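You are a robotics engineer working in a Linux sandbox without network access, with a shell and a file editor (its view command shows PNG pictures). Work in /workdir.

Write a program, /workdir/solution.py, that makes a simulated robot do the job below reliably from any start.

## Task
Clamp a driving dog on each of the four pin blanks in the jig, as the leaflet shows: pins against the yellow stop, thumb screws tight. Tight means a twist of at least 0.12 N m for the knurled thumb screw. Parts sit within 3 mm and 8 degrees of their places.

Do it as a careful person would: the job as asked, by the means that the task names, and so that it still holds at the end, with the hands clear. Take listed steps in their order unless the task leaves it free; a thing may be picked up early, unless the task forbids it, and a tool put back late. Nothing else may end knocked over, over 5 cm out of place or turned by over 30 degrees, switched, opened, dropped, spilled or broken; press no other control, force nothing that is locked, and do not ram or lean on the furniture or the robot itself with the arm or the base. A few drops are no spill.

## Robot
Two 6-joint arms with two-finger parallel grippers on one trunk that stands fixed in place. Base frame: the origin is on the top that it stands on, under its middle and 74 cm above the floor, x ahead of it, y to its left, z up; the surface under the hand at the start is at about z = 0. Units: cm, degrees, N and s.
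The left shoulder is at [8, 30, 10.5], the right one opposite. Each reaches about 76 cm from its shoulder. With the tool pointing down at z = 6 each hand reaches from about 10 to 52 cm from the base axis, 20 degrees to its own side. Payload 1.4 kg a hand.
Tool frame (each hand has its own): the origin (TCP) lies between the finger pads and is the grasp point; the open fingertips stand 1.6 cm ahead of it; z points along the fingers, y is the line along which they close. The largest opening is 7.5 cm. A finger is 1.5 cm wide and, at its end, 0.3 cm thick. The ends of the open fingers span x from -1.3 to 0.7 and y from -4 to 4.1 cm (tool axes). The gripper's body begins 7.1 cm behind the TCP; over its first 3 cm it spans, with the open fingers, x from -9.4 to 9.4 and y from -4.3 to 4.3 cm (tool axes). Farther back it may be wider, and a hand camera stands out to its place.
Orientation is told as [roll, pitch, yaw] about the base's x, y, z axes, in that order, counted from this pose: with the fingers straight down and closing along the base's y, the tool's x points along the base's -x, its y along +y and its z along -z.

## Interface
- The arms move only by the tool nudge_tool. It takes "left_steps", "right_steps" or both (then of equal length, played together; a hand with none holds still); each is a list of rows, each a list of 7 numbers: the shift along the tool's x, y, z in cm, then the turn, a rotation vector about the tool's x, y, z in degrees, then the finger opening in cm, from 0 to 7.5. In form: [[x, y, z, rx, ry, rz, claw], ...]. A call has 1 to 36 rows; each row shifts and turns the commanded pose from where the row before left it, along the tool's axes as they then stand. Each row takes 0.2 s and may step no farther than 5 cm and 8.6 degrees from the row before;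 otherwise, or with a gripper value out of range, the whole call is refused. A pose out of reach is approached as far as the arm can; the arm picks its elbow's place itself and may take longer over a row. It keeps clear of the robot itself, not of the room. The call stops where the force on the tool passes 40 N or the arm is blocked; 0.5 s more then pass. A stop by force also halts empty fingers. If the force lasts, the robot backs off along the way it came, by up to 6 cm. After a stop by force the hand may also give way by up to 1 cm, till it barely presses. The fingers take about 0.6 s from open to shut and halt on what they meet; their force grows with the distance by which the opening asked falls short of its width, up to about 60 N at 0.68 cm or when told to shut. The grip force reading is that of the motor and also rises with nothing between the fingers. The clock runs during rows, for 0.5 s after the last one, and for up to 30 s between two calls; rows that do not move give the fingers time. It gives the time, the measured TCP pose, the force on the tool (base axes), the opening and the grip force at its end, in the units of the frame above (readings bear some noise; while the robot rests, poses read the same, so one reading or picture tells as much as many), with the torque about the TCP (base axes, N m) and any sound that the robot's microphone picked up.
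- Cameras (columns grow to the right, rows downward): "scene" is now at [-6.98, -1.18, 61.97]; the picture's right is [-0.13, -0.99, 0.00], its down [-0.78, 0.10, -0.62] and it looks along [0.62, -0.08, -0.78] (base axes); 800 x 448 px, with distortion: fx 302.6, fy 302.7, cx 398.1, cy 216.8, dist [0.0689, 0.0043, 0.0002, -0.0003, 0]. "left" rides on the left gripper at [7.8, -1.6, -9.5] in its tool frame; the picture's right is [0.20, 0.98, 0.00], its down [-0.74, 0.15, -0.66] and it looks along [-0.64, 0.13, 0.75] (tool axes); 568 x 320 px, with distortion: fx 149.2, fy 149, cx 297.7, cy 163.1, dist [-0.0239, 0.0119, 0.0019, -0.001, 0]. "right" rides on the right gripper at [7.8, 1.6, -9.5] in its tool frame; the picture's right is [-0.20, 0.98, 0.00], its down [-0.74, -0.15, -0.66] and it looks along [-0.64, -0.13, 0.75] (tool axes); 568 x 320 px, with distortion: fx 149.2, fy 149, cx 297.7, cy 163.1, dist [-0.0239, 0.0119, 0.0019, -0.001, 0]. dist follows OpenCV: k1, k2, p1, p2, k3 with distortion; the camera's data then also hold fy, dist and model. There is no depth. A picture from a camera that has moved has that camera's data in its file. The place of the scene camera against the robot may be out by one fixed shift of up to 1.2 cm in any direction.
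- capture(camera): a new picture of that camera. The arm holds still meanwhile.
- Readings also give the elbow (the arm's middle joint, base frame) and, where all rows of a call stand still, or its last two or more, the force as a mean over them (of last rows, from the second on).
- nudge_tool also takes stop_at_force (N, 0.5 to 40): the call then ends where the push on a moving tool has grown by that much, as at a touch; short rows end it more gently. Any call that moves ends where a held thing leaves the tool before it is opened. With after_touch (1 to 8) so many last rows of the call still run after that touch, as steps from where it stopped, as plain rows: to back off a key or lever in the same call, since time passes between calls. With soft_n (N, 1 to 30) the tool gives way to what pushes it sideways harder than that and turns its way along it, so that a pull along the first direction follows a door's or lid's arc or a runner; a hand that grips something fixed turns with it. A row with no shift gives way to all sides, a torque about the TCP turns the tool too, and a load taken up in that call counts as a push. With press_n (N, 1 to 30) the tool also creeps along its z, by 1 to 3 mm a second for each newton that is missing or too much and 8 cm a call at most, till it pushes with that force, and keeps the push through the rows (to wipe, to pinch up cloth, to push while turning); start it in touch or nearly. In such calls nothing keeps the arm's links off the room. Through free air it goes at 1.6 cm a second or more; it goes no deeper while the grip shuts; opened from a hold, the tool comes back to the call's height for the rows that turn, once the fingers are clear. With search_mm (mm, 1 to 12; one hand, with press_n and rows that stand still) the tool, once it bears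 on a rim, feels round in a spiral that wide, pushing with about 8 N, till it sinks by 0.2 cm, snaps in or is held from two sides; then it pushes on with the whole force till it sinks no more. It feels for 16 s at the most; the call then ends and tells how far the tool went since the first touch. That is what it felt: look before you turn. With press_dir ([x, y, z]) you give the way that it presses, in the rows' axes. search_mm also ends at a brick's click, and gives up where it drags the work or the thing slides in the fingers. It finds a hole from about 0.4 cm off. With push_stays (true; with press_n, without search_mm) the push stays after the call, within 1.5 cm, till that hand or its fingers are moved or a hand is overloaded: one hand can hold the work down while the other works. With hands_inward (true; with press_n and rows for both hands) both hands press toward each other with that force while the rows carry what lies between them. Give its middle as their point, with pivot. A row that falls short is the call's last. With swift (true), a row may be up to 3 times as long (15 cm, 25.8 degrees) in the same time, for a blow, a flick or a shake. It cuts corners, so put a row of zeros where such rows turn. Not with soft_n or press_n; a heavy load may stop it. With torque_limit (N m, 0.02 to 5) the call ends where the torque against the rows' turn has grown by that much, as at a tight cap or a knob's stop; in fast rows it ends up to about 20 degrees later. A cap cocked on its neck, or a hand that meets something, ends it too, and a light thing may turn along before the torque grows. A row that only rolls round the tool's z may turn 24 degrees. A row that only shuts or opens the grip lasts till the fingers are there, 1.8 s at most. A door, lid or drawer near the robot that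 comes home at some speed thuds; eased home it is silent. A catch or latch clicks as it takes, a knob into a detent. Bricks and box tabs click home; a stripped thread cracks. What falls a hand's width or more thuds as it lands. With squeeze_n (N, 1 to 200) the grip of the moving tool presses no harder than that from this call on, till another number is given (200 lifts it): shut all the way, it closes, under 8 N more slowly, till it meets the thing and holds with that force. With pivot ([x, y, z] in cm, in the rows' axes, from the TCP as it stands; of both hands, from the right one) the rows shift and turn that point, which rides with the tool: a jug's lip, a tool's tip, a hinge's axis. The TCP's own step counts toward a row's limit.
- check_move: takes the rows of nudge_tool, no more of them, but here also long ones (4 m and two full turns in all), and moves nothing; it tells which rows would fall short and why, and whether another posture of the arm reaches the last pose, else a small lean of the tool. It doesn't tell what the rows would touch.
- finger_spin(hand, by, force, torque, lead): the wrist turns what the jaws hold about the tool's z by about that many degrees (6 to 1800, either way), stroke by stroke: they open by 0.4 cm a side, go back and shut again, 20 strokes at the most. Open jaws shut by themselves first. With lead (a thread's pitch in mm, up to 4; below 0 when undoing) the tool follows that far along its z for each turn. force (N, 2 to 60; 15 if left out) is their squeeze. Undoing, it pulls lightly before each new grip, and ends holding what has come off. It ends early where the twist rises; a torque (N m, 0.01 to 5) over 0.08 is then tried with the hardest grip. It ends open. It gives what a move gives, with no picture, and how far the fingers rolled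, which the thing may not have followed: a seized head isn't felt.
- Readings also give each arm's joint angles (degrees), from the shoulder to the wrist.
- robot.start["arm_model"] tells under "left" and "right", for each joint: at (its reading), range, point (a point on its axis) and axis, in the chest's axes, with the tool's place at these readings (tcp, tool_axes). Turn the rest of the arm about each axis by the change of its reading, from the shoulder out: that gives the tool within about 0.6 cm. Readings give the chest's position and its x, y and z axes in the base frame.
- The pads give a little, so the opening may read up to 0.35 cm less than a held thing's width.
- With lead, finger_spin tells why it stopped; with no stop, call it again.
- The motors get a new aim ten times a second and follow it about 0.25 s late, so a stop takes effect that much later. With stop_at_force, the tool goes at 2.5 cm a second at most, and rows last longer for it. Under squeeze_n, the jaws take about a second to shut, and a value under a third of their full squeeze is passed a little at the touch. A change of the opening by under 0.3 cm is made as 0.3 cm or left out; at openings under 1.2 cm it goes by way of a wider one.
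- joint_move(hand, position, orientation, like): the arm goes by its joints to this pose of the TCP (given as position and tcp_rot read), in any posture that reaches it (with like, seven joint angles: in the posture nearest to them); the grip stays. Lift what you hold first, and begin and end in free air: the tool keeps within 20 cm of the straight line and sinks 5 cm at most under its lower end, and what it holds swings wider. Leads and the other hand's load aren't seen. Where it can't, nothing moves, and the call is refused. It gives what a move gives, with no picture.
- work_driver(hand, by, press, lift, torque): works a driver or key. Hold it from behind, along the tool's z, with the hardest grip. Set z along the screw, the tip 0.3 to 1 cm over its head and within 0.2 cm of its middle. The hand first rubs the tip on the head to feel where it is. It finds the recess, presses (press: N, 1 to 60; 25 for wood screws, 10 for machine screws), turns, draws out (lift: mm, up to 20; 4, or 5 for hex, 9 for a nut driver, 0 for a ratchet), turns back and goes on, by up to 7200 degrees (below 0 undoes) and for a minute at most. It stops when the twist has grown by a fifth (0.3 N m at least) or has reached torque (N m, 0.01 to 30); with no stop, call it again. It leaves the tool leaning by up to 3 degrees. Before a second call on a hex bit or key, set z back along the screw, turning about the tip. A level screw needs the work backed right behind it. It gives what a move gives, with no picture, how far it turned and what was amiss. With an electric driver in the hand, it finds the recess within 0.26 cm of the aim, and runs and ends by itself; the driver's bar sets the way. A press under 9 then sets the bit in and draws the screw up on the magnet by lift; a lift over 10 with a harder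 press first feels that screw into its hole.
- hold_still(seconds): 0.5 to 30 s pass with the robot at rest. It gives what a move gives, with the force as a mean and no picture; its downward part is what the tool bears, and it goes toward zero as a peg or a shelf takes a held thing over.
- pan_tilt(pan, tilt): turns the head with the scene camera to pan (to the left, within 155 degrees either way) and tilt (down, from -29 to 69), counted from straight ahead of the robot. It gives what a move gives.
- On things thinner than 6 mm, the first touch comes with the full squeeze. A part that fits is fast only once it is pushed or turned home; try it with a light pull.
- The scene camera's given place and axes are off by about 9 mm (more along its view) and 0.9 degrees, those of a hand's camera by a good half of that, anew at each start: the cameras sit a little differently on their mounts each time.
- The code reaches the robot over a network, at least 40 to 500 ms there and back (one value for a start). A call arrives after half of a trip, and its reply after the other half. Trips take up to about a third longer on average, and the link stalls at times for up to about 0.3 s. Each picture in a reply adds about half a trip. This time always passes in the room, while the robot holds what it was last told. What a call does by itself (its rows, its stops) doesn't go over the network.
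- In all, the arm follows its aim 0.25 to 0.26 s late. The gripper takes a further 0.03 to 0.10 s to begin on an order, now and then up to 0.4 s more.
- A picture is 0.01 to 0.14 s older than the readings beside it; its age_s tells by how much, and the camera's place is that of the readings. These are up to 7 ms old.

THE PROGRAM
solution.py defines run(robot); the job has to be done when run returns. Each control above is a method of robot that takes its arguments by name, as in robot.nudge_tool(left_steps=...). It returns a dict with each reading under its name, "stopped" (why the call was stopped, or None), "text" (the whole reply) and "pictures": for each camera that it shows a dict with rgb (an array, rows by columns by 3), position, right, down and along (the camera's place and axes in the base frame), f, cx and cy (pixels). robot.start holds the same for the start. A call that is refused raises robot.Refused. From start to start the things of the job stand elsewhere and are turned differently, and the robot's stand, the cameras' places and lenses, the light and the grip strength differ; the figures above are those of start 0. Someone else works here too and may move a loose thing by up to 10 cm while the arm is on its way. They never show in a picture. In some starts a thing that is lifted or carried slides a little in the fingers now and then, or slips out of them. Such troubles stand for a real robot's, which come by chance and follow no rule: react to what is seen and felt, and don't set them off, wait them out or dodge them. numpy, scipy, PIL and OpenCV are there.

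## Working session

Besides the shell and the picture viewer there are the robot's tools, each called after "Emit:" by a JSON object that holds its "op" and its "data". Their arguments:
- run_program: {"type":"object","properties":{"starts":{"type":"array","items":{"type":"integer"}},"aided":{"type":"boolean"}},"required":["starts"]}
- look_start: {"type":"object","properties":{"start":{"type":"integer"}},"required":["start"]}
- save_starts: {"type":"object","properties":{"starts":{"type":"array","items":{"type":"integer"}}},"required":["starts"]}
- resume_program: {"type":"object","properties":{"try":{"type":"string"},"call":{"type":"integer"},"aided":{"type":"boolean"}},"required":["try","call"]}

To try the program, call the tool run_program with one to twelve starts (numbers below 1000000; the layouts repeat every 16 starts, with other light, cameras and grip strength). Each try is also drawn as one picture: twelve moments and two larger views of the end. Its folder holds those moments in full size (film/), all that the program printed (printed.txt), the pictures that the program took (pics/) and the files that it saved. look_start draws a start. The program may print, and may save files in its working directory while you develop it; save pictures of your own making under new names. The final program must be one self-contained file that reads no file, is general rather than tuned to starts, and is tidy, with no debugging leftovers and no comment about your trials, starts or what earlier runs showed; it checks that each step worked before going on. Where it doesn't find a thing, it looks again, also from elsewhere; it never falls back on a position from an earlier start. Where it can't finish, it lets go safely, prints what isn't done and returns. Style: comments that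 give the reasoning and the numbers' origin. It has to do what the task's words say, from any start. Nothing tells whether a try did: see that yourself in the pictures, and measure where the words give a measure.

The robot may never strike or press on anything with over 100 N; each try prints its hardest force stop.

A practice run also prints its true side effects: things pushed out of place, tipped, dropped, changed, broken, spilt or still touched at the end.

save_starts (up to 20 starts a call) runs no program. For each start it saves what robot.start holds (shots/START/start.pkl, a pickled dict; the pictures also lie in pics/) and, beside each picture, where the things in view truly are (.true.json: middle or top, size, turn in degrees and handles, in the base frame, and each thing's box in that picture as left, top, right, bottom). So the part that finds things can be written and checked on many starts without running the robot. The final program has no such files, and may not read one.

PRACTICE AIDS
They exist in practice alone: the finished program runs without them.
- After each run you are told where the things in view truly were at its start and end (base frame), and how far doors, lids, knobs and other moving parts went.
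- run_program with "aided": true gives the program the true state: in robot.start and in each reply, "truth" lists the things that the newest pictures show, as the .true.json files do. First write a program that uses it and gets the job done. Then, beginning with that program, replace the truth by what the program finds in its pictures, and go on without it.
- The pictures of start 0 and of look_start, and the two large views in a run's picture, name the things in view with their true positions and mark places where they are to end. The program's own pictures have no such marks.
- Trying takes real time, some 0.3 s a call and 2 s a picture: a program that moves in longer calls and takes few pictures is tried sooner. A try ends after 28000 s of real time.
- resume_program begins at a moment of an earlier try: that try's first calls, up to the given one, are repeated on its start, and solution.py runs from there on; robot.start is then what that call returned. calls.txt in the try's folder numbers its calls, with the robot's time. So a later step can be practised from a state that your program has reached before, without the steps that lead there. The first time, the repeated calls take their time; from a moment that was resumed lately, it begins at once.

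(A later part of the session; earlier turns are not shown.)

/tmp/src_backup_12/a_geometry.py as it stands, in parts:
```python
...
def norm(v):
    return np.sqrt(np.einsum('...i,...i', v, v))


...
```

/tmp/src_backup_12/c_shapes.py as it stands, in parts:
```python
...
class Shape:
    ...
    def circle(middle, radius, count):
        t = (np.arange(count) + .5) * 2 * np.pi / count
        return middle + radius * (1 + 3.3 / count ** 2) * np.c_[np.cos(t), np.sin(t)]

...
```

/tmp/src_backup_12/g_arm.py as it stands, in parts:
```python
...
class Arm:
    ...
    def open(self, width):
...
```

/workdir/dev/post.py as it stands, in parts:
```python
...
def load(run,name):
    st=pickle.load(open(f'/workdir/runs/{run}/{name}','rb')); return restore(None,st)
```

View /workdir/runs/046_start408/film.png

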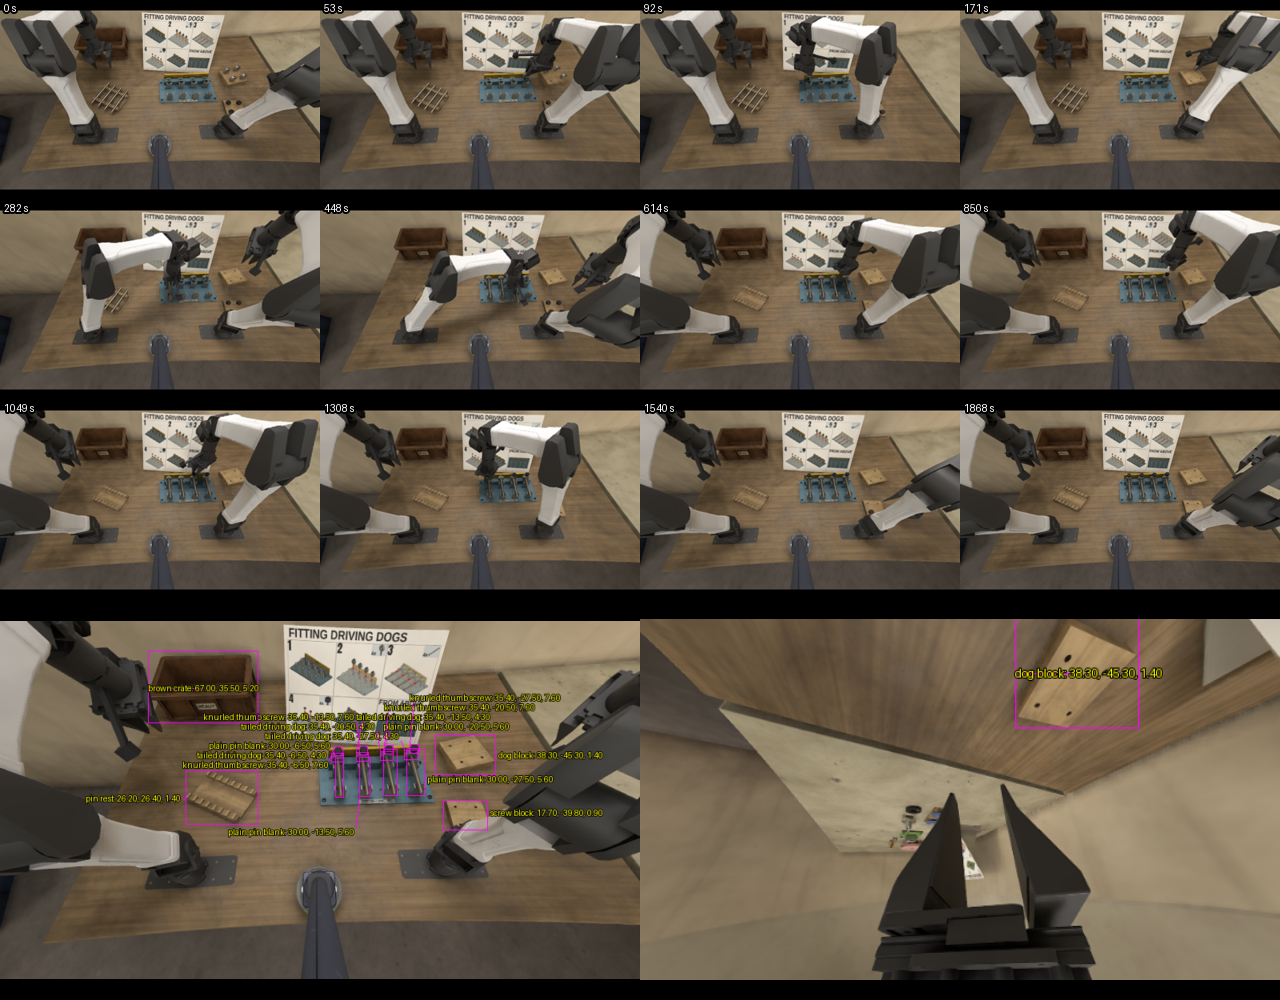

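```bash
cd /workdir && ls runs/046_start406/pics | wc -l && ls runs/046_start406/pics | tail -4 && python - <<'E'
import glob,json,numpy as np
fs=sorted(glob.glob('/workdir/runs/046_start406/pics/*.json'))
fs=[f for f in fs if 'true' not in f]
print(len(fs)); 
for f in fs[-135:]:
    d=json.load(open(f))
    print(f.split('/')[-1][:-5],np.round(d['position'],0).astype(int).tolist(),np.round(d['right'],1).tolist(),end=' | ')
E
```

```text
434
784_right.json
784_right.png
786_right.json
786_right.png
217
267_right [18, -47, 22] [0.2, 1.0, -0.0] | 270_right [18, -47, 18] [0.2, 1.0, -0.0] | 272_right [18, -47, 16] [0.2, 1.0, -0.0] | 277_right [17, -47, 20] [0.2, 1.0, -0.0] | 279_right [16, -47, 19] [0.2, 1.0, -0.0] | 281_right [16, -47, 17] [0.2, 1.0, -0.0] | 288_right [18, -47, 19] [0.2, 1.0, -0.0] | 290_right [16, -47, 19] [0.2, 1.0, -0.0] | 292_right [16, -47, 17] [0.2, 1.0, -0.0] | 298_right [18, -47, 19] [0.2, 1.0, -0.0] | 301_right [27, -2, 16] [0.6, 0.8, 0.1] | 303_right [27, -2, 16] [0.6, 0.8, 0.1] | 305_right [27, -2, 14] [0.6, 0.8, 0.1] | 312_right [27, -2, 14] [0.6, 0.8, 0.1] | 314_right [18, -40, 22] [0.2, 1.0, -0.0] | 316_right [18, -40, 18] [0.2, 1.0, -0.0] | 319_right [18, -39, 16] [0.2, 1.0, -0.0] | 324_right [17, -40, 19] [0.2, 1.0, -0.0] | 326_right [16, -40, 19] [0.2, 1.0, -0.0] | 328_right [16, -40, 17] [0.2, 1.0, -0.0] | 335_right [18, -39, 19] [0.2, 1.0, -0.0] | 337_right [16, -40, 19] [0.2, 1.0, -0.0] | 339_right [16, -40, 17] [0.2, 1.0, -0.0] | 345_right [18, -40, 19] [0.2, 1.0, -0.0] | 349_right [34, -57, 18] [0.2, -1.0, 0.1] | 351_right [35, -57, 18] [0.2, -1.0, 0.1] | 353_right [35, -57, 16] [0.2, -1.0, 0.1] | 357_right [35, -57, 16] [0.2, -1.0, 0.1] | 360_right [33, -48, 25] [-1.0, 0.2, -0.1] | 362_right [33, -49, 23] [-1.0, 0.2, -0.1] | 365_right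 [33, -49, 22] [-1.0, 0.2, -0.1] | 369_right [33, -49, 22] [-1.0, 0.2, -0.1] | 371_right [34, -49, 20] [-1.0, 0.2, -0.0] | 375_right [34, -49, 25] [-1.0, 0.2, -0.0] | 378_right [34, -50, 24] [-1.0, 0.1, -0.0] | 380_right [35, -50, 22] [-1.0, 0.1, -0.0] | 382_right [35, -49, 20] [-1.0, 0.1, -0.0] | 388_right [34, -50, 20] [-1.0, 0.1, -0.0] | 393_right [35, -50, 20] [-1.0, 0.1, -0.0] | 399_right [34, -50, 20] [-1.0, 0.1, -0.0] | 404_right [35, -50, 20] [-1.0, 0.1, -0.0] | 410_right [34, -50, 19] [-1.0, 0.1, -0.0] | 415_right [35, -50, 20] [-1.0, 0.1, -0.0] | 421_right [35, -50, 19] [-1.0, 0.1, -0.0] | 426_right [35, -50, 19] [-1.0, 0.1, -0.0] | 431_right [35, -50, 19] [-1.0, 0.1, -0.0] | 437_right [35, -50, 19] [-1.0, 0.1, -0.0] | 442_right [35, -50, 19] [-1.0, 0.1, -0.0] | 448_right [35, -50, 19] [-1.0, 0.1, -0.0] | 455_right [34, -50, 19] [-1.0, 0.1, -0.0] | 457_right [35, -50, 24] [-1.0, 0.1, -0.0] | 460_right [19, -51, 16] [1.0, 0.2, -0.0] | 462_right [19, -51, 16] [1.0, 0.2, -0.0] | 464_right [19, -51, 14] [1.0, 0.2, -0.0] | 469_right [19, -51, 14] [1.0, 0.2, -0.0] | 472_right [26, -31, 23] [0.3, 0.9, 0.0] | 474_right [26, -31, 21] [0.3, 0.9, 0.0] | 477_right [26, -31, 19] [0.3, 0.9, 0.0] | 481_right [26, -31, 19] [0.3, 0.9, 0.0] | 483_right [26, -31, 18] [0.3, 0.9, 0.0] | 487_right [26, -30, 23] [0.3, 0.9, 0.0] | 490_right [36, -43, 24] [-1.0, -0.1, -0.0] | 492_right [36, -43, 24] [-1.0, -0.1, -0.0] | 494_right [36, -42, 22] [-1.0, -0.1, -0.0] | 497_right [36, -42, 20] [-1.0, -0.1, -0.0] | 503_right [36, -42, 20] [-1.0, -0.1, -0.0] | 508_right [36, -42, 20] [-1.0, -0.1, -0.0] | 513_right [36, -42, 20] [-1.0, -0.1, -0.0] | 519_right [36, -42, 20] [-1.0, -0.1, -0.0] | 524_right [36, -42, 19] [-1.0, -0.1, -0.0] | 529_right [36, -42, 19] [-1.0, -0.1, -0.0] | 535_right [36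, -42, 19] [-1.0, -0.1, -0.0] | 540_right [36, -42, 19] [-1.0, -0.1, -0.0] | 545_right [36, -42, 19] [-1.0, -0.1, -0.0] | 550_right [36, -42, 19] [-1.0, -0.1, -0.0] | 556_right [36, -42, 19] [-1.0, -0.1, -0.0] | 562_right [36, -42, 19] [-1.0, -0.1, -0.0] | 568_right [36, -42, 19] [-1.0, -0.1, -0.0] | 570_right [36, -43, 24] [-1.0, -0.1, -0.0] | 573_right [20, -56, 16] [1.0, 0.2, -0.0] | 575_right [20, -56, 16] [1.0, 0.2, -0.0] | 578_right [20, -56, 14] [1.0, 0.2, -0.0] | 582_right [20, -56, 14] [1.0, 0.2, -0.0] | 584_right [27, -42, 23] [0.6, 0.8, -0.0] | 586_right [27, -42, 21] [0.6, 0.8, -0.0] | 588_right [28, -42, 19] [0.7, 0.8, -0.0] | 591_right [28, -42, 19] [0.7, 0.8, -0.0] | 593_right [28, -42, 18] [0.7, 0.8, -0.0] | 597_right [27, -42, 23] [0.6, 0.8, -0.0] | 600_right [32, -57, 24] [-0.9, 0.3, -0.0] | 602_right [32, -57, 24] [-0.9, 0.3, -0.0] | 604_right [32, -56, 22] [-0.9, 0.3, -0.0] | 606_right [32, -56, 20] [-0.9, 0.3, -0.0] | 612_right [32, -56, 20] [-0.9, 0.3, -0.0] | 617_right [32, -56, 20] [-0.9, 0.3, -0.0] | 622_right [32, -56, 20] [-0.9, 0.3, -0.0] | 627_right [32, -56, 20] [-0.9, 0.3, -0.0] | 633_right [32, -56, 20] [-0.9, 0.3, -0.0] | 638_right [32, -56, 19] [-0.9, 0.3, -0.0] | 643_right [32, -56, 20] [-0.9, 0.3, -0.0] | 648_right [32, -56, 19] [-0.9, 0.3, -0.0] | 654_right [32, -56, 19] [-0.9, 0.3, -0.0] | 659_right [32, -56, 19] [-0.9, 0.3, -0.0] | 664_right [32, -56, 19] [-0.9, 0.3, -0.0] | 670_right [32, -56, 19] [-0.9, 0.3, -0.0] | 676_right [32, -56, 19] [-0.9, 0.3, -0.0] | 678_right [32, -57, 24] [-0.9, 0.3, -0.0] | 682_right [24, -55, 16] [0.9, 0.4, -0.0] | 684_right [24, -55, 16] [0.9, 0.4, -0.0] | 686_right [24, -55, 14] [0.9, 0.4, -0.0] | 690_right [24, -56, 14] [0.9, 0.4, -0.0] | 692_right [25, -26, 23] [0.0, 1.0, 0.0] | 694_right [26, -27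, 21] [0.0, 1.0, 0.0] | 696_right [26, -27, 19] [0.0, 1.0, 0.0] | 699_right [26, -27, 19] [0.0, 1.0, 0.0] | 701_right [26, -27, 18] [0.0, 1.0, 0.0] | 705_right [26, -27, 23] [0.0, 1.0, 0.0] | 708_right [38, -35, 24] [-0.9, -0.3, -0.0] | 710_right [38, -35, 24] [-0.9, -0.3, -0.0] | 712_right [38, -35, 22] [-0.9, -0.3, -0.0] | 714_right [38, -34, 20] [-0.9, -0.3, -0.0] | 719_right [38, -34, 20] [-0.9, -0.3, -0.0] | 725_right [38, -34, 20] [-0.9, -0.3, -0.0] | 730_right [38, -34, 20] [-0.9, -0.3, -0.0] | 735_right [38, -34, 20] [-0.9, -0.3, -0.0] | 740_right [38, -35, 20] [-0.9, -0.3, -0.0] | 746_right [38, -34, 19] [-0.9, -0.3, -0.0] | 751_right [38, -35, 19] [-0.9, -0.3, -0.0] | 756_right [38, -35, 19] [-0.9, -0.3, -0.0] | 761_right [38, -34, 19] [-0.9, -0.3, -0.0] | 766_right [38, -35, 19] [-0.9, -0.3, -0.0] | 772_right [38, -34, 19] [-0.9, -0.3, -0.0] | 778_right [38, -35, 19] [-0.9, -0.3, -0.0] | 784_right [38, -35, 19] [-0.9, -0.3, -0.0] | 786_right [39, -35, 24] [-0.9, -0.3, -0.0] | 
```

Emit:
{"op": "run_program", "data": {"starts": [411,413,414,415,418,419,422,430,431,433,444,448]}}

```text
start 411: the program ran to its end; ended at 1700 s after 723 calls; force stops 0; side effects: none; picture: runs/047_start411/film.png
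truly, at the start (base frame, cm): tailed driving dog middle [35.2, -39.7, 3.7], turned -107.0 degrees; plain pin blank middle [24.7, 33.4, 2.6], turned -67.0 degrees; tailed driving dog middle [33.3, -45.8, 3.7], turned -107.0 degrees; plain pin blank middle [26.4, 29.5, 2.6], turned -67.0 degrees; tailed driving dog middle [41.3, -41.6, 3.7], turned -107.0 degrees; plain pin blank middle [28.1, 25.6, 2.6], turned -67.0 degrees; tailed driving dog middle [39.4, -47.7, 3.7], turned -107.0 degrees; plain pin blank middle [29.7, 21.8, 2.6], turned -67.0 degrees; knurled thumb screw middle [14.2, -40.8, 1.8], turned -79.0 degrees; knurled thumb screw middle [15.2, -45.9, 1.8], turned -79.0 degrees; knurled thumb screw middle [19.3, -39.8, 1.8], turned -79.0 degrees; knurled thumb screw middle [20.3, -44.9, 1.8], turned -79.0 degrees; screw block middle [17.3, -42.9, 0.9], turned -79.0 degrees; pin rest middle [27.2, 27.6, 1.4], turned -67.0 degrees; dog block middle [37.3, -43.7, 1.4], turned -107.0 degrees; brown crate middle [67.0, 35.5, 5.2], turned -87.0 degrees
truly, at the end (base frame, cm): tailed driving dog middle [35.4, -20.5, 4.3], turned 91.0 degrees; plain pin blank middle [30.0, -6.5, 5.6], turned -90.0 degrees; tailed driving dog middle [35.4, -6.5, 4.3], turned 91.0 degrees; plain pin blank middle [30.0, -13.5, 5.6], turned -90.0 degrees; tailed driving dog middle [35.4, -13.5, 4.3], turned -89.0 degrees; plain pin blank middle [30.0, -20.5, 5.6], turned -90.0 degrees; tailed driving dog middle [35.4, -27.5, 4.3], turned 91.0 degrees; plain pin blank middle [30.0, -27.5, 5.6], turned -90.0 degrees; knurled thumb screw middle [35.4, -27.5, 7.6], turned 12.0 degrees; knurled thumb screw middle [35.4, -20.5, 7.6], turned 1.0 degrees; knurled thumb screw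 middle [35.4, -13.5, 7.6], turned 0.0 degrees; knurled thumb screw middle [35.4, -6.5, 7.6], turned 2.0 degrees; screw block middle [17.3, -42.9, 0.9], turned -79.0 degrees; pin rest middle [27.2, 27.5, 1.4], turned -67.0 degrees; dog block middle [37.3, -43.7, 1.4], turned -107.0 degrees; brown crate middle [67.0, 35.5, 5.2], turned -87.0 degrees
Done: 4 of 4 dogs seated, 4 of 4 pins against the stop, 4 of 4 screws tight

start 413: the program ran to its end; ended at 1861 s after 808 calls; force stops 0; side effects: none; picture: runs/047_start413/film.png
truly, at the start (base frame, cm): tailed driving dog middle [34.0, -37.9, 3.7], turned -95.0 degrees; plain pin blank middle [33.8, 25.9, 2.6], turned -100.0 degrees; tailed driving dog middle [33.5, -44.3, 3.7], turned -95.0 degrees; plain pin blank middle [33.1, 21.8, 2.6], turned -100.0 degrees; tailed driving dog middle [40.4, -38.5, 3.7], turned -95.0 degrees; plain pin blank middle [32.3, 17.7, 2.6], turned -100.0 degrees; tailed driving dog middle [39.8, -44.9, 3.7], turned -95.0 degrees; plain pin blank middle [31.5, 13.5, 2.6], turned -100.0 degrees; knurled thumb screw middle [19.8, -41.2, 1.8], turned -116.0 degrees; knurled thumb screw middle [17.5, -45.8, 1.8], turned -116.0 degrees; knurled thumb screw middle [24.4, -43.5, 1.8], turned -116.0 degrees; knurled thumb screw middle [22.1, -48.2, 1.8], turned -116.0 degrees; screw block middle [21.0, -44.7, 0.9], turned -116.0 degrees; pin rest middle [32.7, 19.7, 1.4], turned -100.0 degrees; dog block middle [36.9, -41.4, 1.4], turned -95.0 degrees; brown crate middle [67.0, 35.5, 5.2], turned -87.0 degrees
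truly, at the end (base frame, cm): tailed driving dog middle [35.4, -20.5, 4.3], turned 91.0 degrees; plain pin blank middle [30.0, -13.5, 5.6], turned -90.0 degrees; tailed driving dog middle [35.4, -6.5, 4.3], turned 92.0 degrees; plain pin blank middle [30.0, -6.5, 5.6], turned -90.0 degrees; tailed driving dog middle [35.4, -13.5, 4.3], turned -89.0 degrees; plain pin blank middle [30.0, -27.5, 5.6], turned -90.0 degrees; tailed driving dog middle [35.4, -27.5, 4.3], turned 92.0 degrees; plain pin blank middle [30.0, -20.5, 5.6], turned 90.0 degrees; knurled thumb screw middle [35.4, -13.5, 7.6], turned -49.0 degrees; knurled thumb screw middle [35.4, -20.5, 7.6], turned -49.0 degrees; knurled thumb screw middle [35.4, -27.5, 7.6], turned -79.0 degrees; knurled thumb screw middle [35.4, -6.5, 7.6], turned -29.0 degrees; screw block middle [21.0, -44.6, 0.9], turned -116.0 degrees; dog block middle [36.9, -41.4, 1.4], turned -95.0 degrees; pin rest middle [32.7, 19.7, 1.4], turned -100.0 degrees; brown crate middle [67.0, 35.5, 5.2], turned -87.0 degrees
Done: 4 of 4 dogs seated, 4 of 4 pins against the stop, 4 of 4 screws tight

start 414: the program ran to its end; ended at 2131 s after 993 calls; force stops 0; side effects: none; picture: runs/047_start414/film.png
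truly, at the start (base frame, cm): tailed driving dog middle [15.6, -6.2, 3.7], turned -166.0 degrees; plain pin blank middle [79.7, 13.2, 2.6], turned -161.0 degrees; tailed driving dog middle [9.4, -7.8, 3.7], turned -166.0 degrees; plain pin blank middle [75.7, 11.8, 2.6], turned -161.0 degrees; tailed driving dog middle [17.1, -12.4, 3.7], turned -166.0 degrees; plain pin blank middle [71.8, 10.4, 2.6], turned -161.0 degrees; tailed driving dog middle [10.9, -14.0, 3.7], turned -166.0 degrees; plain pin blank middle [67.8, 9.0, 2.6], turned -161.0 degrees; knurled thumb screw middle [25.1, 17.9, 1.8], turned -180.0 degrees; knurled thumb screw middle [19.9, 17.9, 1.8], turned -180.0 degrees; knurled thumb screw middle [25.1, 12.7, 1.8], turned -180.0 degrees; knurled thumb screw middle [19.9, 12.7, 1.8], turned -180.0 degrees; screw block middle [22.5, 15.3, 0.9], turned -180.0 degrees; dog block middle [13.3, -10.1, 1.4], turned -166.0 degrees; pin rest middle [73.8, 11.1, 1.4], turned -161.0 degrees
truly, at the end (base frame, cm): tailed driving dog middle [53.5, -5.4, 4.3], turned -180.0 degrees; plain pin blank middle [53.5, 0.0, 5.6], turned -180.0 degrees; tailed driving dog middle [39.5, -5.4, 4.3], turned -179.0 degrees; plain pin blank middle [46.5, 0.0, 5.6], turned -180.0 degrees; tailed driving dog middle [46.5, -5.4, 4.3], turned -179.0 degrees; plain pin blank middle [32.5, 0.0, 5.6], turned 180.0 degrees; tailed driving dog middle [32.5, -5.4, 4.3], turned -179.0 degrees; plain pin blank middle [39.5, 0.0, 5.6], turned -180.0 degrees; knurled thumb screw middle [53.5, -5.4, 7.6], turned 141.0 degrees; knurled thumb screw middle [39.5, -5.4, 7.6], turned 151.0 degrees; knurled thumb screw middle [46.5, -5.4, 7.6], turned 151.0 degrees; knurled thumb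 screw middle [32.5, -5.4, 7.6], turned 150.0 degrees; dog block middle [13.3, -10.1, 1.4], turned -166.0 degrees; screw block middle [22.5, 15.3, 0.9], turned -180.0 degrees
Done: 4 of 4 dogs seated, 4 of 4 pins against the stop, 4 of 4 screws tight

start 415: the program ran to its end; ended at 2317 s after 988 calls; force stops 0; side effects: none; picture: runs/047_start415/film.png
truly, at the start (base frame, cm): tailed driving dog middle [20.2, -5.9, 3.7], turned 175.0 degrees; plain pin blank middle [81.1, 12.4, 2.6], turned 169.0 degrees; tailed driving dog middle [13.9, -5.3, 3.7], turned 175.0 degrees; plain pin blank middle [77.0, 13.2, 2.6], turned 169.0 degrees; tailed driving dog middle [19.7, -12.3, 3.7], turned 175.0 degrees; plain pin blank middle [72.9, 14.0, 2.6], turned 169.0 degrees; tailed driving dog middle [13.3, -11.7, 3.7], turned 175.0 degrees; plain pin blank middle [68.7, 14.7, 2.6], turned 169.0 degrees; knurled thumb screw middle [24.4, 19.1, 1.8], turned -172.0 degrees; knurled thumb screw middle [19.3, 18.4, 1.8], turned -172.0 degrees; knurled thumb screw middle [25.2, 13.9, 1.8], turned -172.0 degrees; knurled thumb screw middle [20.0, 13.2, 1.8], turned -172.0 degrees; screw block middle [22.2, 16.2, 0.9], turned -172.0 degrees; leaflet middle [54.4, -23.5, 13.3], turned -174.0 degrees; dog block middle [16.8, -8.8, 1.4], turned 175.0 degrees; pin rest middle [74.9, 13.6, 1.4], turned 169.0 degrees
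truly, at the end (base frame, cm): tailed driving dog middle [46.5, -5.4, 4.3], turned -179.0 degrees; plain pin blank middle [53.5, 0.0, 5.6], turned -180.0 degrees; tailed driving dog middle [39.5, -5.4, 4.3], turned -179.0 degrees; plain pin blank middle [46.5, 0.0, 5.6], turned -180.0 degrees; tailed driving dog middle [53.5, -5.4, 4.3], turned 180.0 degrees; plain pin blank middle [39.5, 0.0, 5.6], turned 0.0 degrees; tailed driving dog middle [32.5, -5.4, 4.3], turned -178.0 degrees; plain pin blank middle [32.5, 0.0, 5.6], turned 0.0 degrees; knurled thumb screw middle [32.5, -5.4, 7.6], turned 170.0 degrees; knurled thumb screw middle [53.5, -5.4, 7.6], turned 140.0 degrees; knurled thumb screw middle [39.5, -5.4, 7.6], turned 161.0 degrees; knurled thumb screw middle [46.5, -5.4, 7.6], turned 154.0 degrees; screw block middle [22.2, 16.0, 0.9], turned -171.0 degrees; dog block middle [16.8, -8.8, 1.4], turned 175.0 degrees; leaflet middle [54.4, -23.5, 13.3], turned -174.0 degrees
Done: 4 of 4 dogs seated, 4 of 4 pins against the stop, 4 of 4 screws tight

start 418: the program ran to its end; ended at 2355 s after 981 calls; force stops 0; side effects: none; picture: runs/047_start418/film.png
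truly, at the start (base frame, cm): tailed driving dog middle [16.3, -5.4, 3.7], turned -170.0 degrees; plain pin blank middle [79.9, 6.8, 2.6], turned -149.0 degrees; tailed driving dog middle [10.0, -6.5, 3.7], turned -170.0 degrees; plain pin blank middle [76.3, 4.6, 2.6], turned -149.0 degrees; tailed driving dog middle [17.3, -11.7, 3.7], turned -170.0 degrees; plain pin blank middle [72.7, 2.4, 2.6], turned -149.0 degrees; tailed driving dog middle [11.0, -12.8, 3.7], turned -170.0 degrees; plain pin blank middle [69.2, 0.2, 2.6], turned -149.0 degrees; knurled thumb screw middle [31.7, 19.3, 1.8], turned -163.0 degrees; knurled thumb screw middle [26.7, 17.7, 1.8], turned -163.0 degrees; knurled thumb screw middle [33.2, 14.3, 1.8], turned -163.0 degrees; knurled thumb screw middle [28.3, 12.8, 1.8], turned -163.0 degrees; screw block middle [30.0, 16.0, 0.9], turned -163.0 degrees; dog block middle [13.6, -9.1, 1.4], turned -170.0 degrees; pin rest middle [74.5, 3.5, 1.4], turned -149.0 degrees
truly, at the end (base frame, cm): tailed driving dog middle [46.5, -5.4, 4.3], turned -180.0 degrees; plain pin blank middle [53.5, 0.0, 5.6], turned -180.0 degrees; tailed driving dog middle [32.5, -5.4, 4.3], turned -179.0 degrees; plain pin blank middle [46.5, 0.0, 5.6], turned -180.0 degrees; tailed driving dog middle [53.5, -5.4, 4.3], turned -179.0 degrees; plain pin blank middle [39.5, 0.0, 5.6], turned 0.0 degrees; tailed driving dog middle [39.6, -5.4, 4.3], turned 180.0 degrees; plain pin blank middle [32.5, 0.0, 5.6], turned 0.0 degrees; knurled thumb screw middle [32.5, -5.4, 7.6], turned 171.0 degrees; knurled thumb screw middle [53.5, -5.4, 7.6], turned 161.0 degrees; knurled thumb screw middle [39.6, -5.4, 7.6], turned 180.0 degrees; knurled thumb screw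 middle [46.5, -5.4, 7.6], turned 171.0 degrees; dog block middle [13.6, -9.2, 1.4], turned -170.0 degrees; screw block middle [30.0, 15.9, 0.9], turned -162.0 degrees
Done: 4 of 4 dogs seated, 4 of 4 pins against the stop, 4 of 4 screws tight

start 419: the program ran to its end; ended at 1778 s after 763 calls; force stops 0; side effects: none; picture: runs/047_start419/film.png
truly, at the start (base frame, cm): tailed driving dog middle [23.4, -60.8, 3.7], turned -73.0 degrees; plain pin blank middle [22.0, -0.7, 2.6], turned -97.0 degrees; tailed driving dog middle [25.3, -66.9, 3.7], turned -73.0 degrees; plain pin blank middle [21.4, -4.8, 2.6], turned -97.0 degrees; tailed driving dog middle [29.5, -58.9, 3.7], turned -73.0 degrees; plain pin blank middle [20.9, -9.0, 2.6], turned -97.0 degrees; tailed driving dog middle [31.4, -65.0, 3.7], turned -73.0 degrees; plain pin blank middle [20.4, -13.2, 2.6], turned -97.0 degrees; knurled thumb screw middle [2.2, -53.4, 1.8], turned -99.0 degrees; knurled thumb screw middle [1.4, -58.5, 1.8], turned -99.0 degrees; knurled thumb screw middle [7.3, -54.2, 1.8], turned -99.0 degrees; knurled thumb screw middle [6.5, -59.3, 1.8], turned -99.0 degrees; leaflet middle [49.2, -47.6, 13.3], turned -92.0 degrees; brown crate middle [57.0, 15.5, 5.2], turned -87.0 degrees; pin rest middle [21.2, -6.9, 1.4], turned -97.0 degrees; dog block middle [27.4, -62.9, 1.4], turned -73.0 degrees
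truly, at the end (base frame, cm): tailed driving dog middle [25.4, -33.5, 4.3], turned -89.0 degrees; plain pin blank middle [20.0, -33.5, 5.6], turned 90.0 degrees; tailed driving dog middle [25.4, -47.5, 4.3], turned -89.0 degrees; plain pin blank middle [20.0, -40.5, 5.6], turned -90.0 degrees; tailed driving dog middle [25.4, -26.5, 4.3], turned 91.0 degrees; plain pin blank middle [20.0, -47.5, 5.6], turned -90.0 degrees; tailed driving dog middle [25.4, -40.5, 4.3], turned -89.0 degrees; plain pin blank middle [20.0, -26.5, 5.6], turned -90.0 degrees; knurled thumb screw middle [25.4, -33.5, 7.6], turned -9.0 degrees; knurled thumb screw middle [25.4, -40.5, 7.6], turned -30.0 degrees; knurled thumb screw middle [25.4, -26.5, 7.6], turned -9.0 degrees; knurled thumb screw middle [25.4, -47.5, 7.6], turned -50.0 degrees; pin rest middle [21.2, -6.9, 1.4], turned -97.0 degrees; brown crate middle [57.0, 15.5, 5.2], turned -87.0 degrees
Trouble with a pin: there is no room to put the pin down
Trouble with a pin: there is no room to put the pin down
Done: 4 of 4 dogs seated, 4 of 4 pins against the stop, 4 of 4 screws tight

start 422: the program ran to its end; ended at 1756 s after 711 calls; force stops 0; side effects: none; picture: runs/047_start422/film.png
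truly, at the start (base frame, cm): tailed driving dog middle [35.5, -58.8, 3.7], turned -89.0 degrees; plain pin blank middle [36.9, -3.7, 2.6], turned -115.0 degrees; tailed driving dog middle [35.6, -65.2, 3.7], turned -89.0 degrees; plain pin blank middle [35.1, -7.5, 2.6], turned -115.0 degrees; tailed driving dog middle [41.9, -58.7, 3.7], turned -89.0 degrees; plain pin blank middle [33.3, -11.3, 2.6], turned -115.0 degrees; tailed driving dog middle [42.0, -65.1, 3.7], turned -89.0 degrees; plain pin blank middle [31.6, -15.1, 2.6], turned -115.0 degrees; knurled thumb screw middle [22.6, -59.5, 1.8], turned -77.0 degrees; knurled thumb screw middle [23.7, -64.6, 1.8], turned -77.0 degrees; knurled thumb screw middle [27.6, -58.4, 1.8], turned -77.0 degrees; knurled thumb screw middle [28.8, -63.4, 1.8], turned -77.0 degrees; leaflet middle [57.2, -32.0, 13.3], turned -87.0 degrees; pin rest middle [34.2, -9.4, 1.4], turned -115.0 degrees; brown crate middle [67.0, 15.5, 5.2], turned -87.0 degrees; dog block middle [38.8, -62.0, 1.4], turned -89.0 degrees
truly, at the end (base frame, cm): tailed driving dog middle [35.4, -33.5, 4.3], turned -89.0 degrees; plain pin blank middle [30.0, -47.5, 5.6], turned -90.0 degrees; tailed driving dog middle [35.4, -40.5, 4.3], turned -90.0 degrees; plain pin blank middle [30.0, -26.5, 5.6], turned -90.0 degrees; tailed driving dog middle [35.4, -26.5, 4.3], turned 90.0 degrees; plain pin blank middle [30.0, -40.5, 5.6], turned -90.0 degrees; tailed driving dog middle [35.4, -47.5, 4.3], turned -89.0 degrees; plain pin blank middle [30.0, -33.5, 5.6], turned -90.0 degrees; knurled thumb screw middle [35.4, -26.5, 7.6], turned -9.0 degrees; knurled thumb screw middle [35.4, -47.5, 7.6], turned -40.0 degrees; knurled thumb screw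 middle [35.4, -40.5, 7.6], turned 171.0 degrees; knurled thumb screw middle [35.4, -33.5, 7.6], turned -30.0 degrees; pin rest middle [34.2, -9.5, 1.4], turned -115.0 degrees; brown crate middle [67.0, 15.5, 5.2], turned -87.0 degrees
Done: 4 of 4 dogs seated, 4 of 4 pins against the stop, 4 of 4 screws tight

start 430: the program ran to its end; ended at 1992 s after 919 calls; force stops 0; side effects: none; picture: runs/047_start430/film.png
truly, at the start (base frame, cm): tailed driving dog middle [15.6, -6.2, 3.7], turned -166.0 degrees; plain pin blank middle [79.7, 13.2, 2.6], turned -161.0 degrees; tailed driving dog middle [9.4, -7.8, 3.7], turned -166.0 degrees; plain pin blank middle [75.7, 11.8, 2.6], turned -161.0 degrees; tailed driving dog middle [17.1, -12.4, 3.7], turned -166.0 degrees; plain pin blank middle [71.8, 10.4, 2.6], turned -161.0 degrees; tailed driving dog middle [10.9, -14.0, 3.7], turned -166.0 degrees; plain pin blank middle [67.8, 9.0, 2.6], turned -161.0 degrees; knurled thumb screw middle [25.1, 17.9, 1.8], turned -180.0 degrees; knurled thumb screw middle [19.9, 17.9, 1.8], turned -180.0 degrees; knurled thumb screw middle [25.1, 12.7, 1.8], turned -180.0 degrees; knurled thumb screw middle [19.9, 12.7, 1.8], turned -180.0 degrees; screw block middle [22.5, 15.3, 0.9], turned -180.0 degrees; dog block middle [13.3, -10.1, 1.4], turned -166.0 degrees; pin rest middle [73.8, 11.1, 1.4], turned -161.0 degrees
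truly, at the end (base frame, cm): tailed driving dog middle [53.5, -5.4, 4.3], turned -180.0 degrees; plain pin blank middle [53.5, 0.0, 5.6], turned -180.0 degrees; tailed driving dog middle [39.5, -5.4, 4.3], turned -178.0 degrees; plain pin blank middle [46.5, 0.0, 5.6], turned -180.0 degrees; tailed driving dog middle [46.5, -5.4, 4.3], turned -179.0 degrees; plain pin blank middle [32.5, 0.0, 5.6], turned -180.0 degrees; tailed driving dog middle [32.5, -5.4, 4.3], turned -179.0 degrees; plain pin blank middle [39.5, 0.0, 5.6], turned 180.0 degrees; knurled thumb screw middle [53.5, -5.4, 7.6], turned 142.0 degrees; knurled thumb screw middle [39.5, -5.4, 7.6], turned 151.0 degrees; knurled thumb screw middle [46.5, -5.4, 7.6], turned 151.0 degrees; knurled thumb screw middle [32.5, -5.4, 7.6], turned 150.0 degrees; dog block middle [13.3, -10.1, 1.4], turned -166.0 degrees; screw block middle [22.5, 15.2, 0.9], turned 180.0 degrees
Trouble with a pin: the pin has slid in the fingers
Done: 4 of 4 dogs seated, 4 of 4 pins against the stop, 4 of 4 screws tight

start 431: the program ran to its end; ended at 2075 s after 975 calls; force stops 0; side effects: none; picture: runs/047_start431/film.png
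truly, at the start (base frame, cm): tailed driving dog middle [20.2, -5.9, 3.7], turned 175.0 degrees; plain pin blank middle [81.1, 12.4, 2.6], turned 169.0 degrees; tailed driving dog middle [13.9, -5.3, 3.7], turned 175.0 degrees; plain pin blank middle [77.0, 13.2, 2.6], turned 169.0 degrees; tailed driving dog middle [19.7, -12.3, 3.7], turned 175.0 degrees; plain pin blank middle [72.9, 14.0, 2.6], turned 169.0 degrees; tailed driving dog middle [13.3, -11.7, 3.7], turned 175.0 degrees; plain pin blank middle [68.7, 14.7, 2.6], turned 169.0 degrees; knurled thumb screw middle [24.4, 19.1, 1.8], turned -172.0 degrees; knurled thumb screw middle [19.3, 18.4, 1.8], turned -172.0 degrees; knurled thumb screw middle [25.2, 13.9, 1.8], turned -172.0 degrees; knurled thumb screw middle [20.0, 13.2, 1.8], turned -172.0 degrees; screw block middle [22.2, 16.2, 0.9], turned -172.0 degrees; leaflet middle [54.4, -23.5, 13.3], turned -174.0 degrees; dog block middle [16.8, -8.8, 1.4], turned 175.0 degrees; pin rest middle [74.9, 13.6, 1.4], turned 169.0 degrees
truly, at the end (base frame, cm): tailed driving dog middle [46.5, -5.4, 4.3], turned -179.0 degrees; plain pin blank middle [53.5, 0.0, 5.6], turned -180.0 degrees; tailed driving dog middle [32.5, -5.4, 4.3], turned 179.0 degrees; plain pin blank middle [46.5, 0.0, 5.6], turned -180.0 degrees; tailed driving dog middle [53.5, -5.4, 4.3], turned -180.0 degrees; plain pin blank middle [39.5, 0.0, 5.6], turned 0.0 degrees; tailed driving dog middle [39.5, -5.4, 4.3], turned -180.0 degrees; plain pin blank middle [32.5, 0.0, 5.6], turned 0.0 degrees; knurled thumb screw middle [32.5, -5.4, 7.6], turned 159.0 degrees; knurled thumb screw middle [53.5, -5.4, 7.6], turned 140.0 degrees; knurled thumb screw middle [46.5,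 -5.4, 7.6], turned 152.0 degrees; knurled thumb screw middle [39.5, -5.4, 7.6], turned 161.0 degrees; screw block middle [22.2, 16.1, 0.9], turned -171.0 degrees; dog block middle [16.8, -8.8, 1.4], turned 175.0 degrees; leaflet middle [54.4, -23.5, 13.3], turned -174.0 degrees
Done: 4 of 4 dogs seated, 4 of 4 pins against the stop, 4 of 4 screws tight

start 433: the program ran to its end; ended at 2117 s after 766 calls; force stops 0; side effects: none; picture: runs/047_start433/film.png
truly, at the start (base frame, cm): tailed driving dog middle [34.8, -43.9, 3.7], turned -92.0 degrees; plain pin blank middle [27.8, 26.2, 2.6], turned -83.0 degrees; tailed driving dog middle [34.5, -50.3, 3.7], turned -92.0 degrees; plain pin blank middle [28.3, 22.0, 2.6], turned -83.0 degrees; tailed driving dog middle [41.2, -44.2, 3.7], turned -92.0 degrees; plain pin blank middle [28.8, 17.9, 2.6], turned -83.0 degrees; tailed driving dog middle [40.9, -50.6, 3.7], turned -92.0 degrees; plain pin blank middle [29.3, 13.7, 2.6], turned -83.0 degrees; knurled thumb screw middle [23.0, -39.0, 1.8], turned -92.0 degrees; knurled thumb screw middle [22.8, -44.2, 1.8], turned -92.0 degrees; knurled thumb screw middle [28.2, -39.2, 1.8], turned -92.0 degrees; knurled thumb screw middle [28.0, -44.4, 1.8], turned -92.0 degrees; pin rest middle [28.6, 19.9, 1.4], turned -83.0 degrees; screw block middle [25.5, -41.7, 0.9], turned -92.0 degrees; dog block middle [37.8, -47.3, 1.4], turned -92.0 degrees; brown crate middle [67.0, 35.5, 5.2], turned -87.0 degrees
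truly, at the end (base frame, cm): tailed driving dog middle [35.4, -27.5, 4.3], turned -89.0 degrees; plain pin blank middle [30.0, -13.5, 5.6], turned -90.0 degrees; tailed driving dog middle [35.4, -13.5, 4.3], turned 92.0 degrees; plain pin blank middle [30.0, -6.5, 5.6], turned -90.0 degrees; tailed driving dog middle [35.4, -20.5, 4.3], turned 88.0 degrees; plain pin blank middle [30.0, -20.5, 5.6], turned -90.0 degrees; tailed driving dog middle [35.4, -6.5, 4.3], turned 91.0 degrees; plain pin blank middle [30.0, -27.5, 5.6], turned -90.0 degrees; knurled thumb screw middle [35.4, -20.5, 7.6], turned -52.0 degrees; knurled thumb screw middle [35.4, -27.5, 7.6], turned -50.0 degrees; knurled thumb screw middle [35.4, -13.5, 7.6], turned -39.0 degrees; knurled thumb screw middle [35.4, -6.5, 7.6], turned 55.0 degrees; screw block middle [25.6, -41.7, 0.9], turned -93.0 degrees; pin rest middle [28.5, 20.0, 1.4], turned -83.0 degrees; dog block middle [37.8, -47.3, 1.4], turned -93.0 degrees; brown crate middle [67.0, 35.5, 5.2], turned -87.0 degrees
Trouble with a screw: right arm: stopped in row 5 (right hand): the held thing left the tool; the commanded pose is now the measured one
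Done: 4 of 4 dogs seated, 4 of 4 pins against the stop, 4 of 4 screws tight

start 444: the program ran to its end; ended at 1732 s after 706 calls; force stops 0; side effects: none; picture: runs/047_start444/film.png
truly, at the start (base frame, cm): tailed driving dog middle [24.8, -59.3, 3.7], turned -102.0 degrees; plain pin blank middle [21.7, -0.7, 2.6], turned -102.0 degrees; tailed driving dog middle [23.5, -65.5, 3.7], turned -102.0 degrees; plain pin blank middle [20.8, -4.8, 2.6], turned -102.0 degrees; tailed driving dog middle [31.1, -60.6, 3.7], turned -102.0 degrees; plain pin blank middle [19.9, -8.9, 2.6], turned -102.0 degrees; tailed driving dog middle [29.8, -66.9, 3.7], turned -102.0 degrees; plain pin blank middle [19.0, -13.0, 2.6], turned -102.0 degrees; knurled thumb screw middle [7.5, -56.6, 1.8], turned -89.0 degrees; knurled thumb screw middle [7.5, -61.8, 1.8], turned -89.0 degrees; knurled thumb screw middle [12.7, -56.6, 1.8], turned -89.0 degrees; knurled thumb screw middle [12.7, -61.8, 1.8], turned -89.0 degrees; screw block middle [10.1, -59.2, 0.9], turned -89.0 degrees; dog block middle [27.3, -63.1, 1.4], turned -102.0 degrees; brown crate middle [57.0, 15.5, 5.2], turned -87.0 degrees; pin rest middle [20.4, -6.9, 1.4], turned -102.0 degrees
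truly, at the end (base frame, cm): tailed driving dog middle [25.4, -26.5, 4.3], turned 91.0 degrees; plain pin blank middle [20.0, -26.5, 5.6], turned 90.0 degrees; plain pin blank middle [20.0, -33.5, 5.6], turned 90.0 degrees; tailed driving dog middle [25.4, -33.5, 4.3], turned -90.0 degrees; tailed driving dog middle [25.4, -47.5, 4.3], turned -89.0 degrees; plain pin blank middle [20.0, -47.5, 5.6], turned 90.0 degrees; knurled thumb screw middle [25.4, -47.5, 7.6], turned -49.0 degrees; knurled thumb screw middle [25.4, -26.5, 7.6], turned -9.0 degrees; knurled thumb screw middle [25.4, -33.5, 7.6], turned -20.0 degrees; screw block middle [10.1, -59.2, 0.9], turned -89.0 degrees; brown crate middle [57.0, 15.5, 5.2], turned -87.0 degrees; dog block middle [27.3, -63.1, 1.4], turned -102.0 degrees; pin rest middle [20.4, -6.9, 1.4], turned -102.0 degrees
Done: 4 of 4 dogs seated, 4 of 4 pins against the stop, 4 of 4 screws tight

start 448: the program ran to its end; ended at 2062 s after 935 calls; force stops 0; side effects: none; picture: runs/047_start448/film.png
truly, at the start (base frame, cm): tailed driving dog middle [20.6, -3.4, 3.7], turned -176.0 degrees; plain pin blank middle [79.5, 10.1, 2.6], turned -148.0 degrees; tailed driving dog middle [14.2, -3.9, 3.7], turned -176.0 degrees; plain pin blank middle [76.0, 7.8, 2.6], turned -148.0 degrees; tailed driving dog middle [21.0, -9.8, 3.7], turned -176.0 degrees; plain pin blank middle [72.4, 5.6, 2.6], turned -148.0 degrees; tailed driving dog middle [14.6, -10.3, 3.7], turned -176.0 degrees; plain pin blank middle [68.9, 3.3, 2.6], turned -148.0 degrees; knurled thumb screw middle [27.3, 15.3, 1.8], turned 152.0 degrees; knurled thumb screw middle [22.7, 17.7, 1.8], turned 152.0 degrees; knurled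 thumb screw middle [24.9, 10.7, 1.8], turned 152.0 degrees; knurled thumb screw middle [20.3, 13.1, 1.8], turned 152.0 degrees; screw block middle [23.8, 14.2, 0.9], turned 152.0 degrees; leaflet middle [64.5, -29.4, 13.3], turned -159.0 degrees; dog block middle [17.6, -6.8, 1.4], turned -176.0 degrees; pin rest middle [74.2, 6.7, 1.4], turned -148.0 degrees
truly, at the end (base frame, cm): tailed driving dog middle [46.5, -5.4, 4.3], turned -179.0 degrees; plain pin blank middle [53.5, 0.0, 5.6], turned -180.0 degrees; tailed driving dog middle [32.5, -5.4, 4.3], turned -179.0 degrees; plain pin blank middle [46.5, 0.0, 5.6], turned -180.0 degrees; tailed driving dog middle [53.5, -5.4, 4.3], turned -179.0 degrees; plain pin blank middle [39.5, 0.0, 5.6], turned -180.0 degrees; tailed driving dog middle [39.5, -5.4, 4.3], turned -180.0 degrees; plain pin blank middle [32.5, 0.0, 5.6], turned -180.0 degrees; knurled thumb screw middle [46.5, -5.4, 7.6], turned 120.0 degrees; knurled thumb screw middle [53.5, -5.4, 7.6], turned 111.0 degrees; knurled thumb screw middle [39.5, -5.4, 7.6], turned 130.0 degrees; knurled thumb screw middle [32.5, -5.4, 7.6], turned 121.0 degrees; dog block middle [17.6, -6.9, 1.4], turned -176.0 degrees; screw block middle [23.8, 14.1, 0.9], turned 152.0 degrees
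Done: 4 of 4 dogs seated, 4 of 4 pins against the stop, 4 of 4 screws tight
```

```bash
cd /workdir && python - <<'E'
import glob,json,numpy as np,cv2
fs=sorted(f for f in glob.glob('/workdir/runs/047_start444/pics/*.json') if 'true' not in f)
sel=[]
P=np.array([25.4,-40.5,6.5])
for f in fs[-90:]:
    d=json.load(open(f)); pos=np.array(d['position']); 
    v=P-pos; z=v@d['along']; u=v@d['right']/z; w=v@d['down']/z
    if z>0 and abs(u)<1.5 and abs(w)<.9 and np.linalg.norm(v)<26: sel.append((f,d,u,w,np.linalg.norm(v)))
print([(s[0][-14:-5],round(s[4])) for s in sel])
tiles=[]
for f,d,u,w,r in [sel[-1],sel[-2],sel[len(sel)*3//4],sel[len(sel)//2]]:
    im=cv2.imread(f[:-5]+'.png'); cv2.circle(im,(int(d['cx']+u*d['f']),int(d['cy']+w*d['f'])),34,(0,255,0),1)
    cv2.putText(im,f[-14:-5],(5,15),0,.5,(0,255,255),1); tiles.append(cv2.resize(im,None,fx=1.4,fy=1.4,interpolation=cv2.INTER_CUBIC))
cv2.imwrite('/tmp/chk444.png',np.vstack([np.hstack(tiles[:2]),np.hstack(tiles[2:])]))
E
```

```text
[('408_right', 16), ('413_right', 16), ('418_right', 16), ('424_right', 16), ('430_right', 16), ('436_right', 16), ('438_right', 19), ('452_right', 16), ('454_right', 16), ('456_right', 14), ('460_right', 14), ('462_right', 13), ('466_right', 18), ('469_right', 24), ('471_right', 24), ('473_right', 22), ('476_right', 21), ('481_right', 21), ('486_right', 21), ('491_right', 21), ('497_right', 21), ('502_right', 21), ('507_right', 21), ('513_right', 21), ('518_right', 21), ('523_right', 20), ('529_right', 20), ('534_right', 20), ('540_right', 20), ('546_right', 20), ('548_right', 24), ('562_right', 20), ('564_right', 20), ('566_right', 19), ('568_right', 19), ('572_right', 18), ('576_right', 21), ('579_right', 18), ('581_right', 18), ('583_right', 16), ('586_right', 13), ('592_right', 13), ('597_right',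 13), ('602_right', 13), ('607_right', 13), ('613_right', 13), ('618_right', 13), ('623_right', 13), ('628_right', 13), ('634_right', 13), ('639_right', 13), ('644_right', 13), ('650_right', 12), ('656_right', 12), ('658_right', 17), ('672_right', 23), ('674_right', 23), ('676_right', 22), ('678_right', 21), ('682_right', 24)]
```

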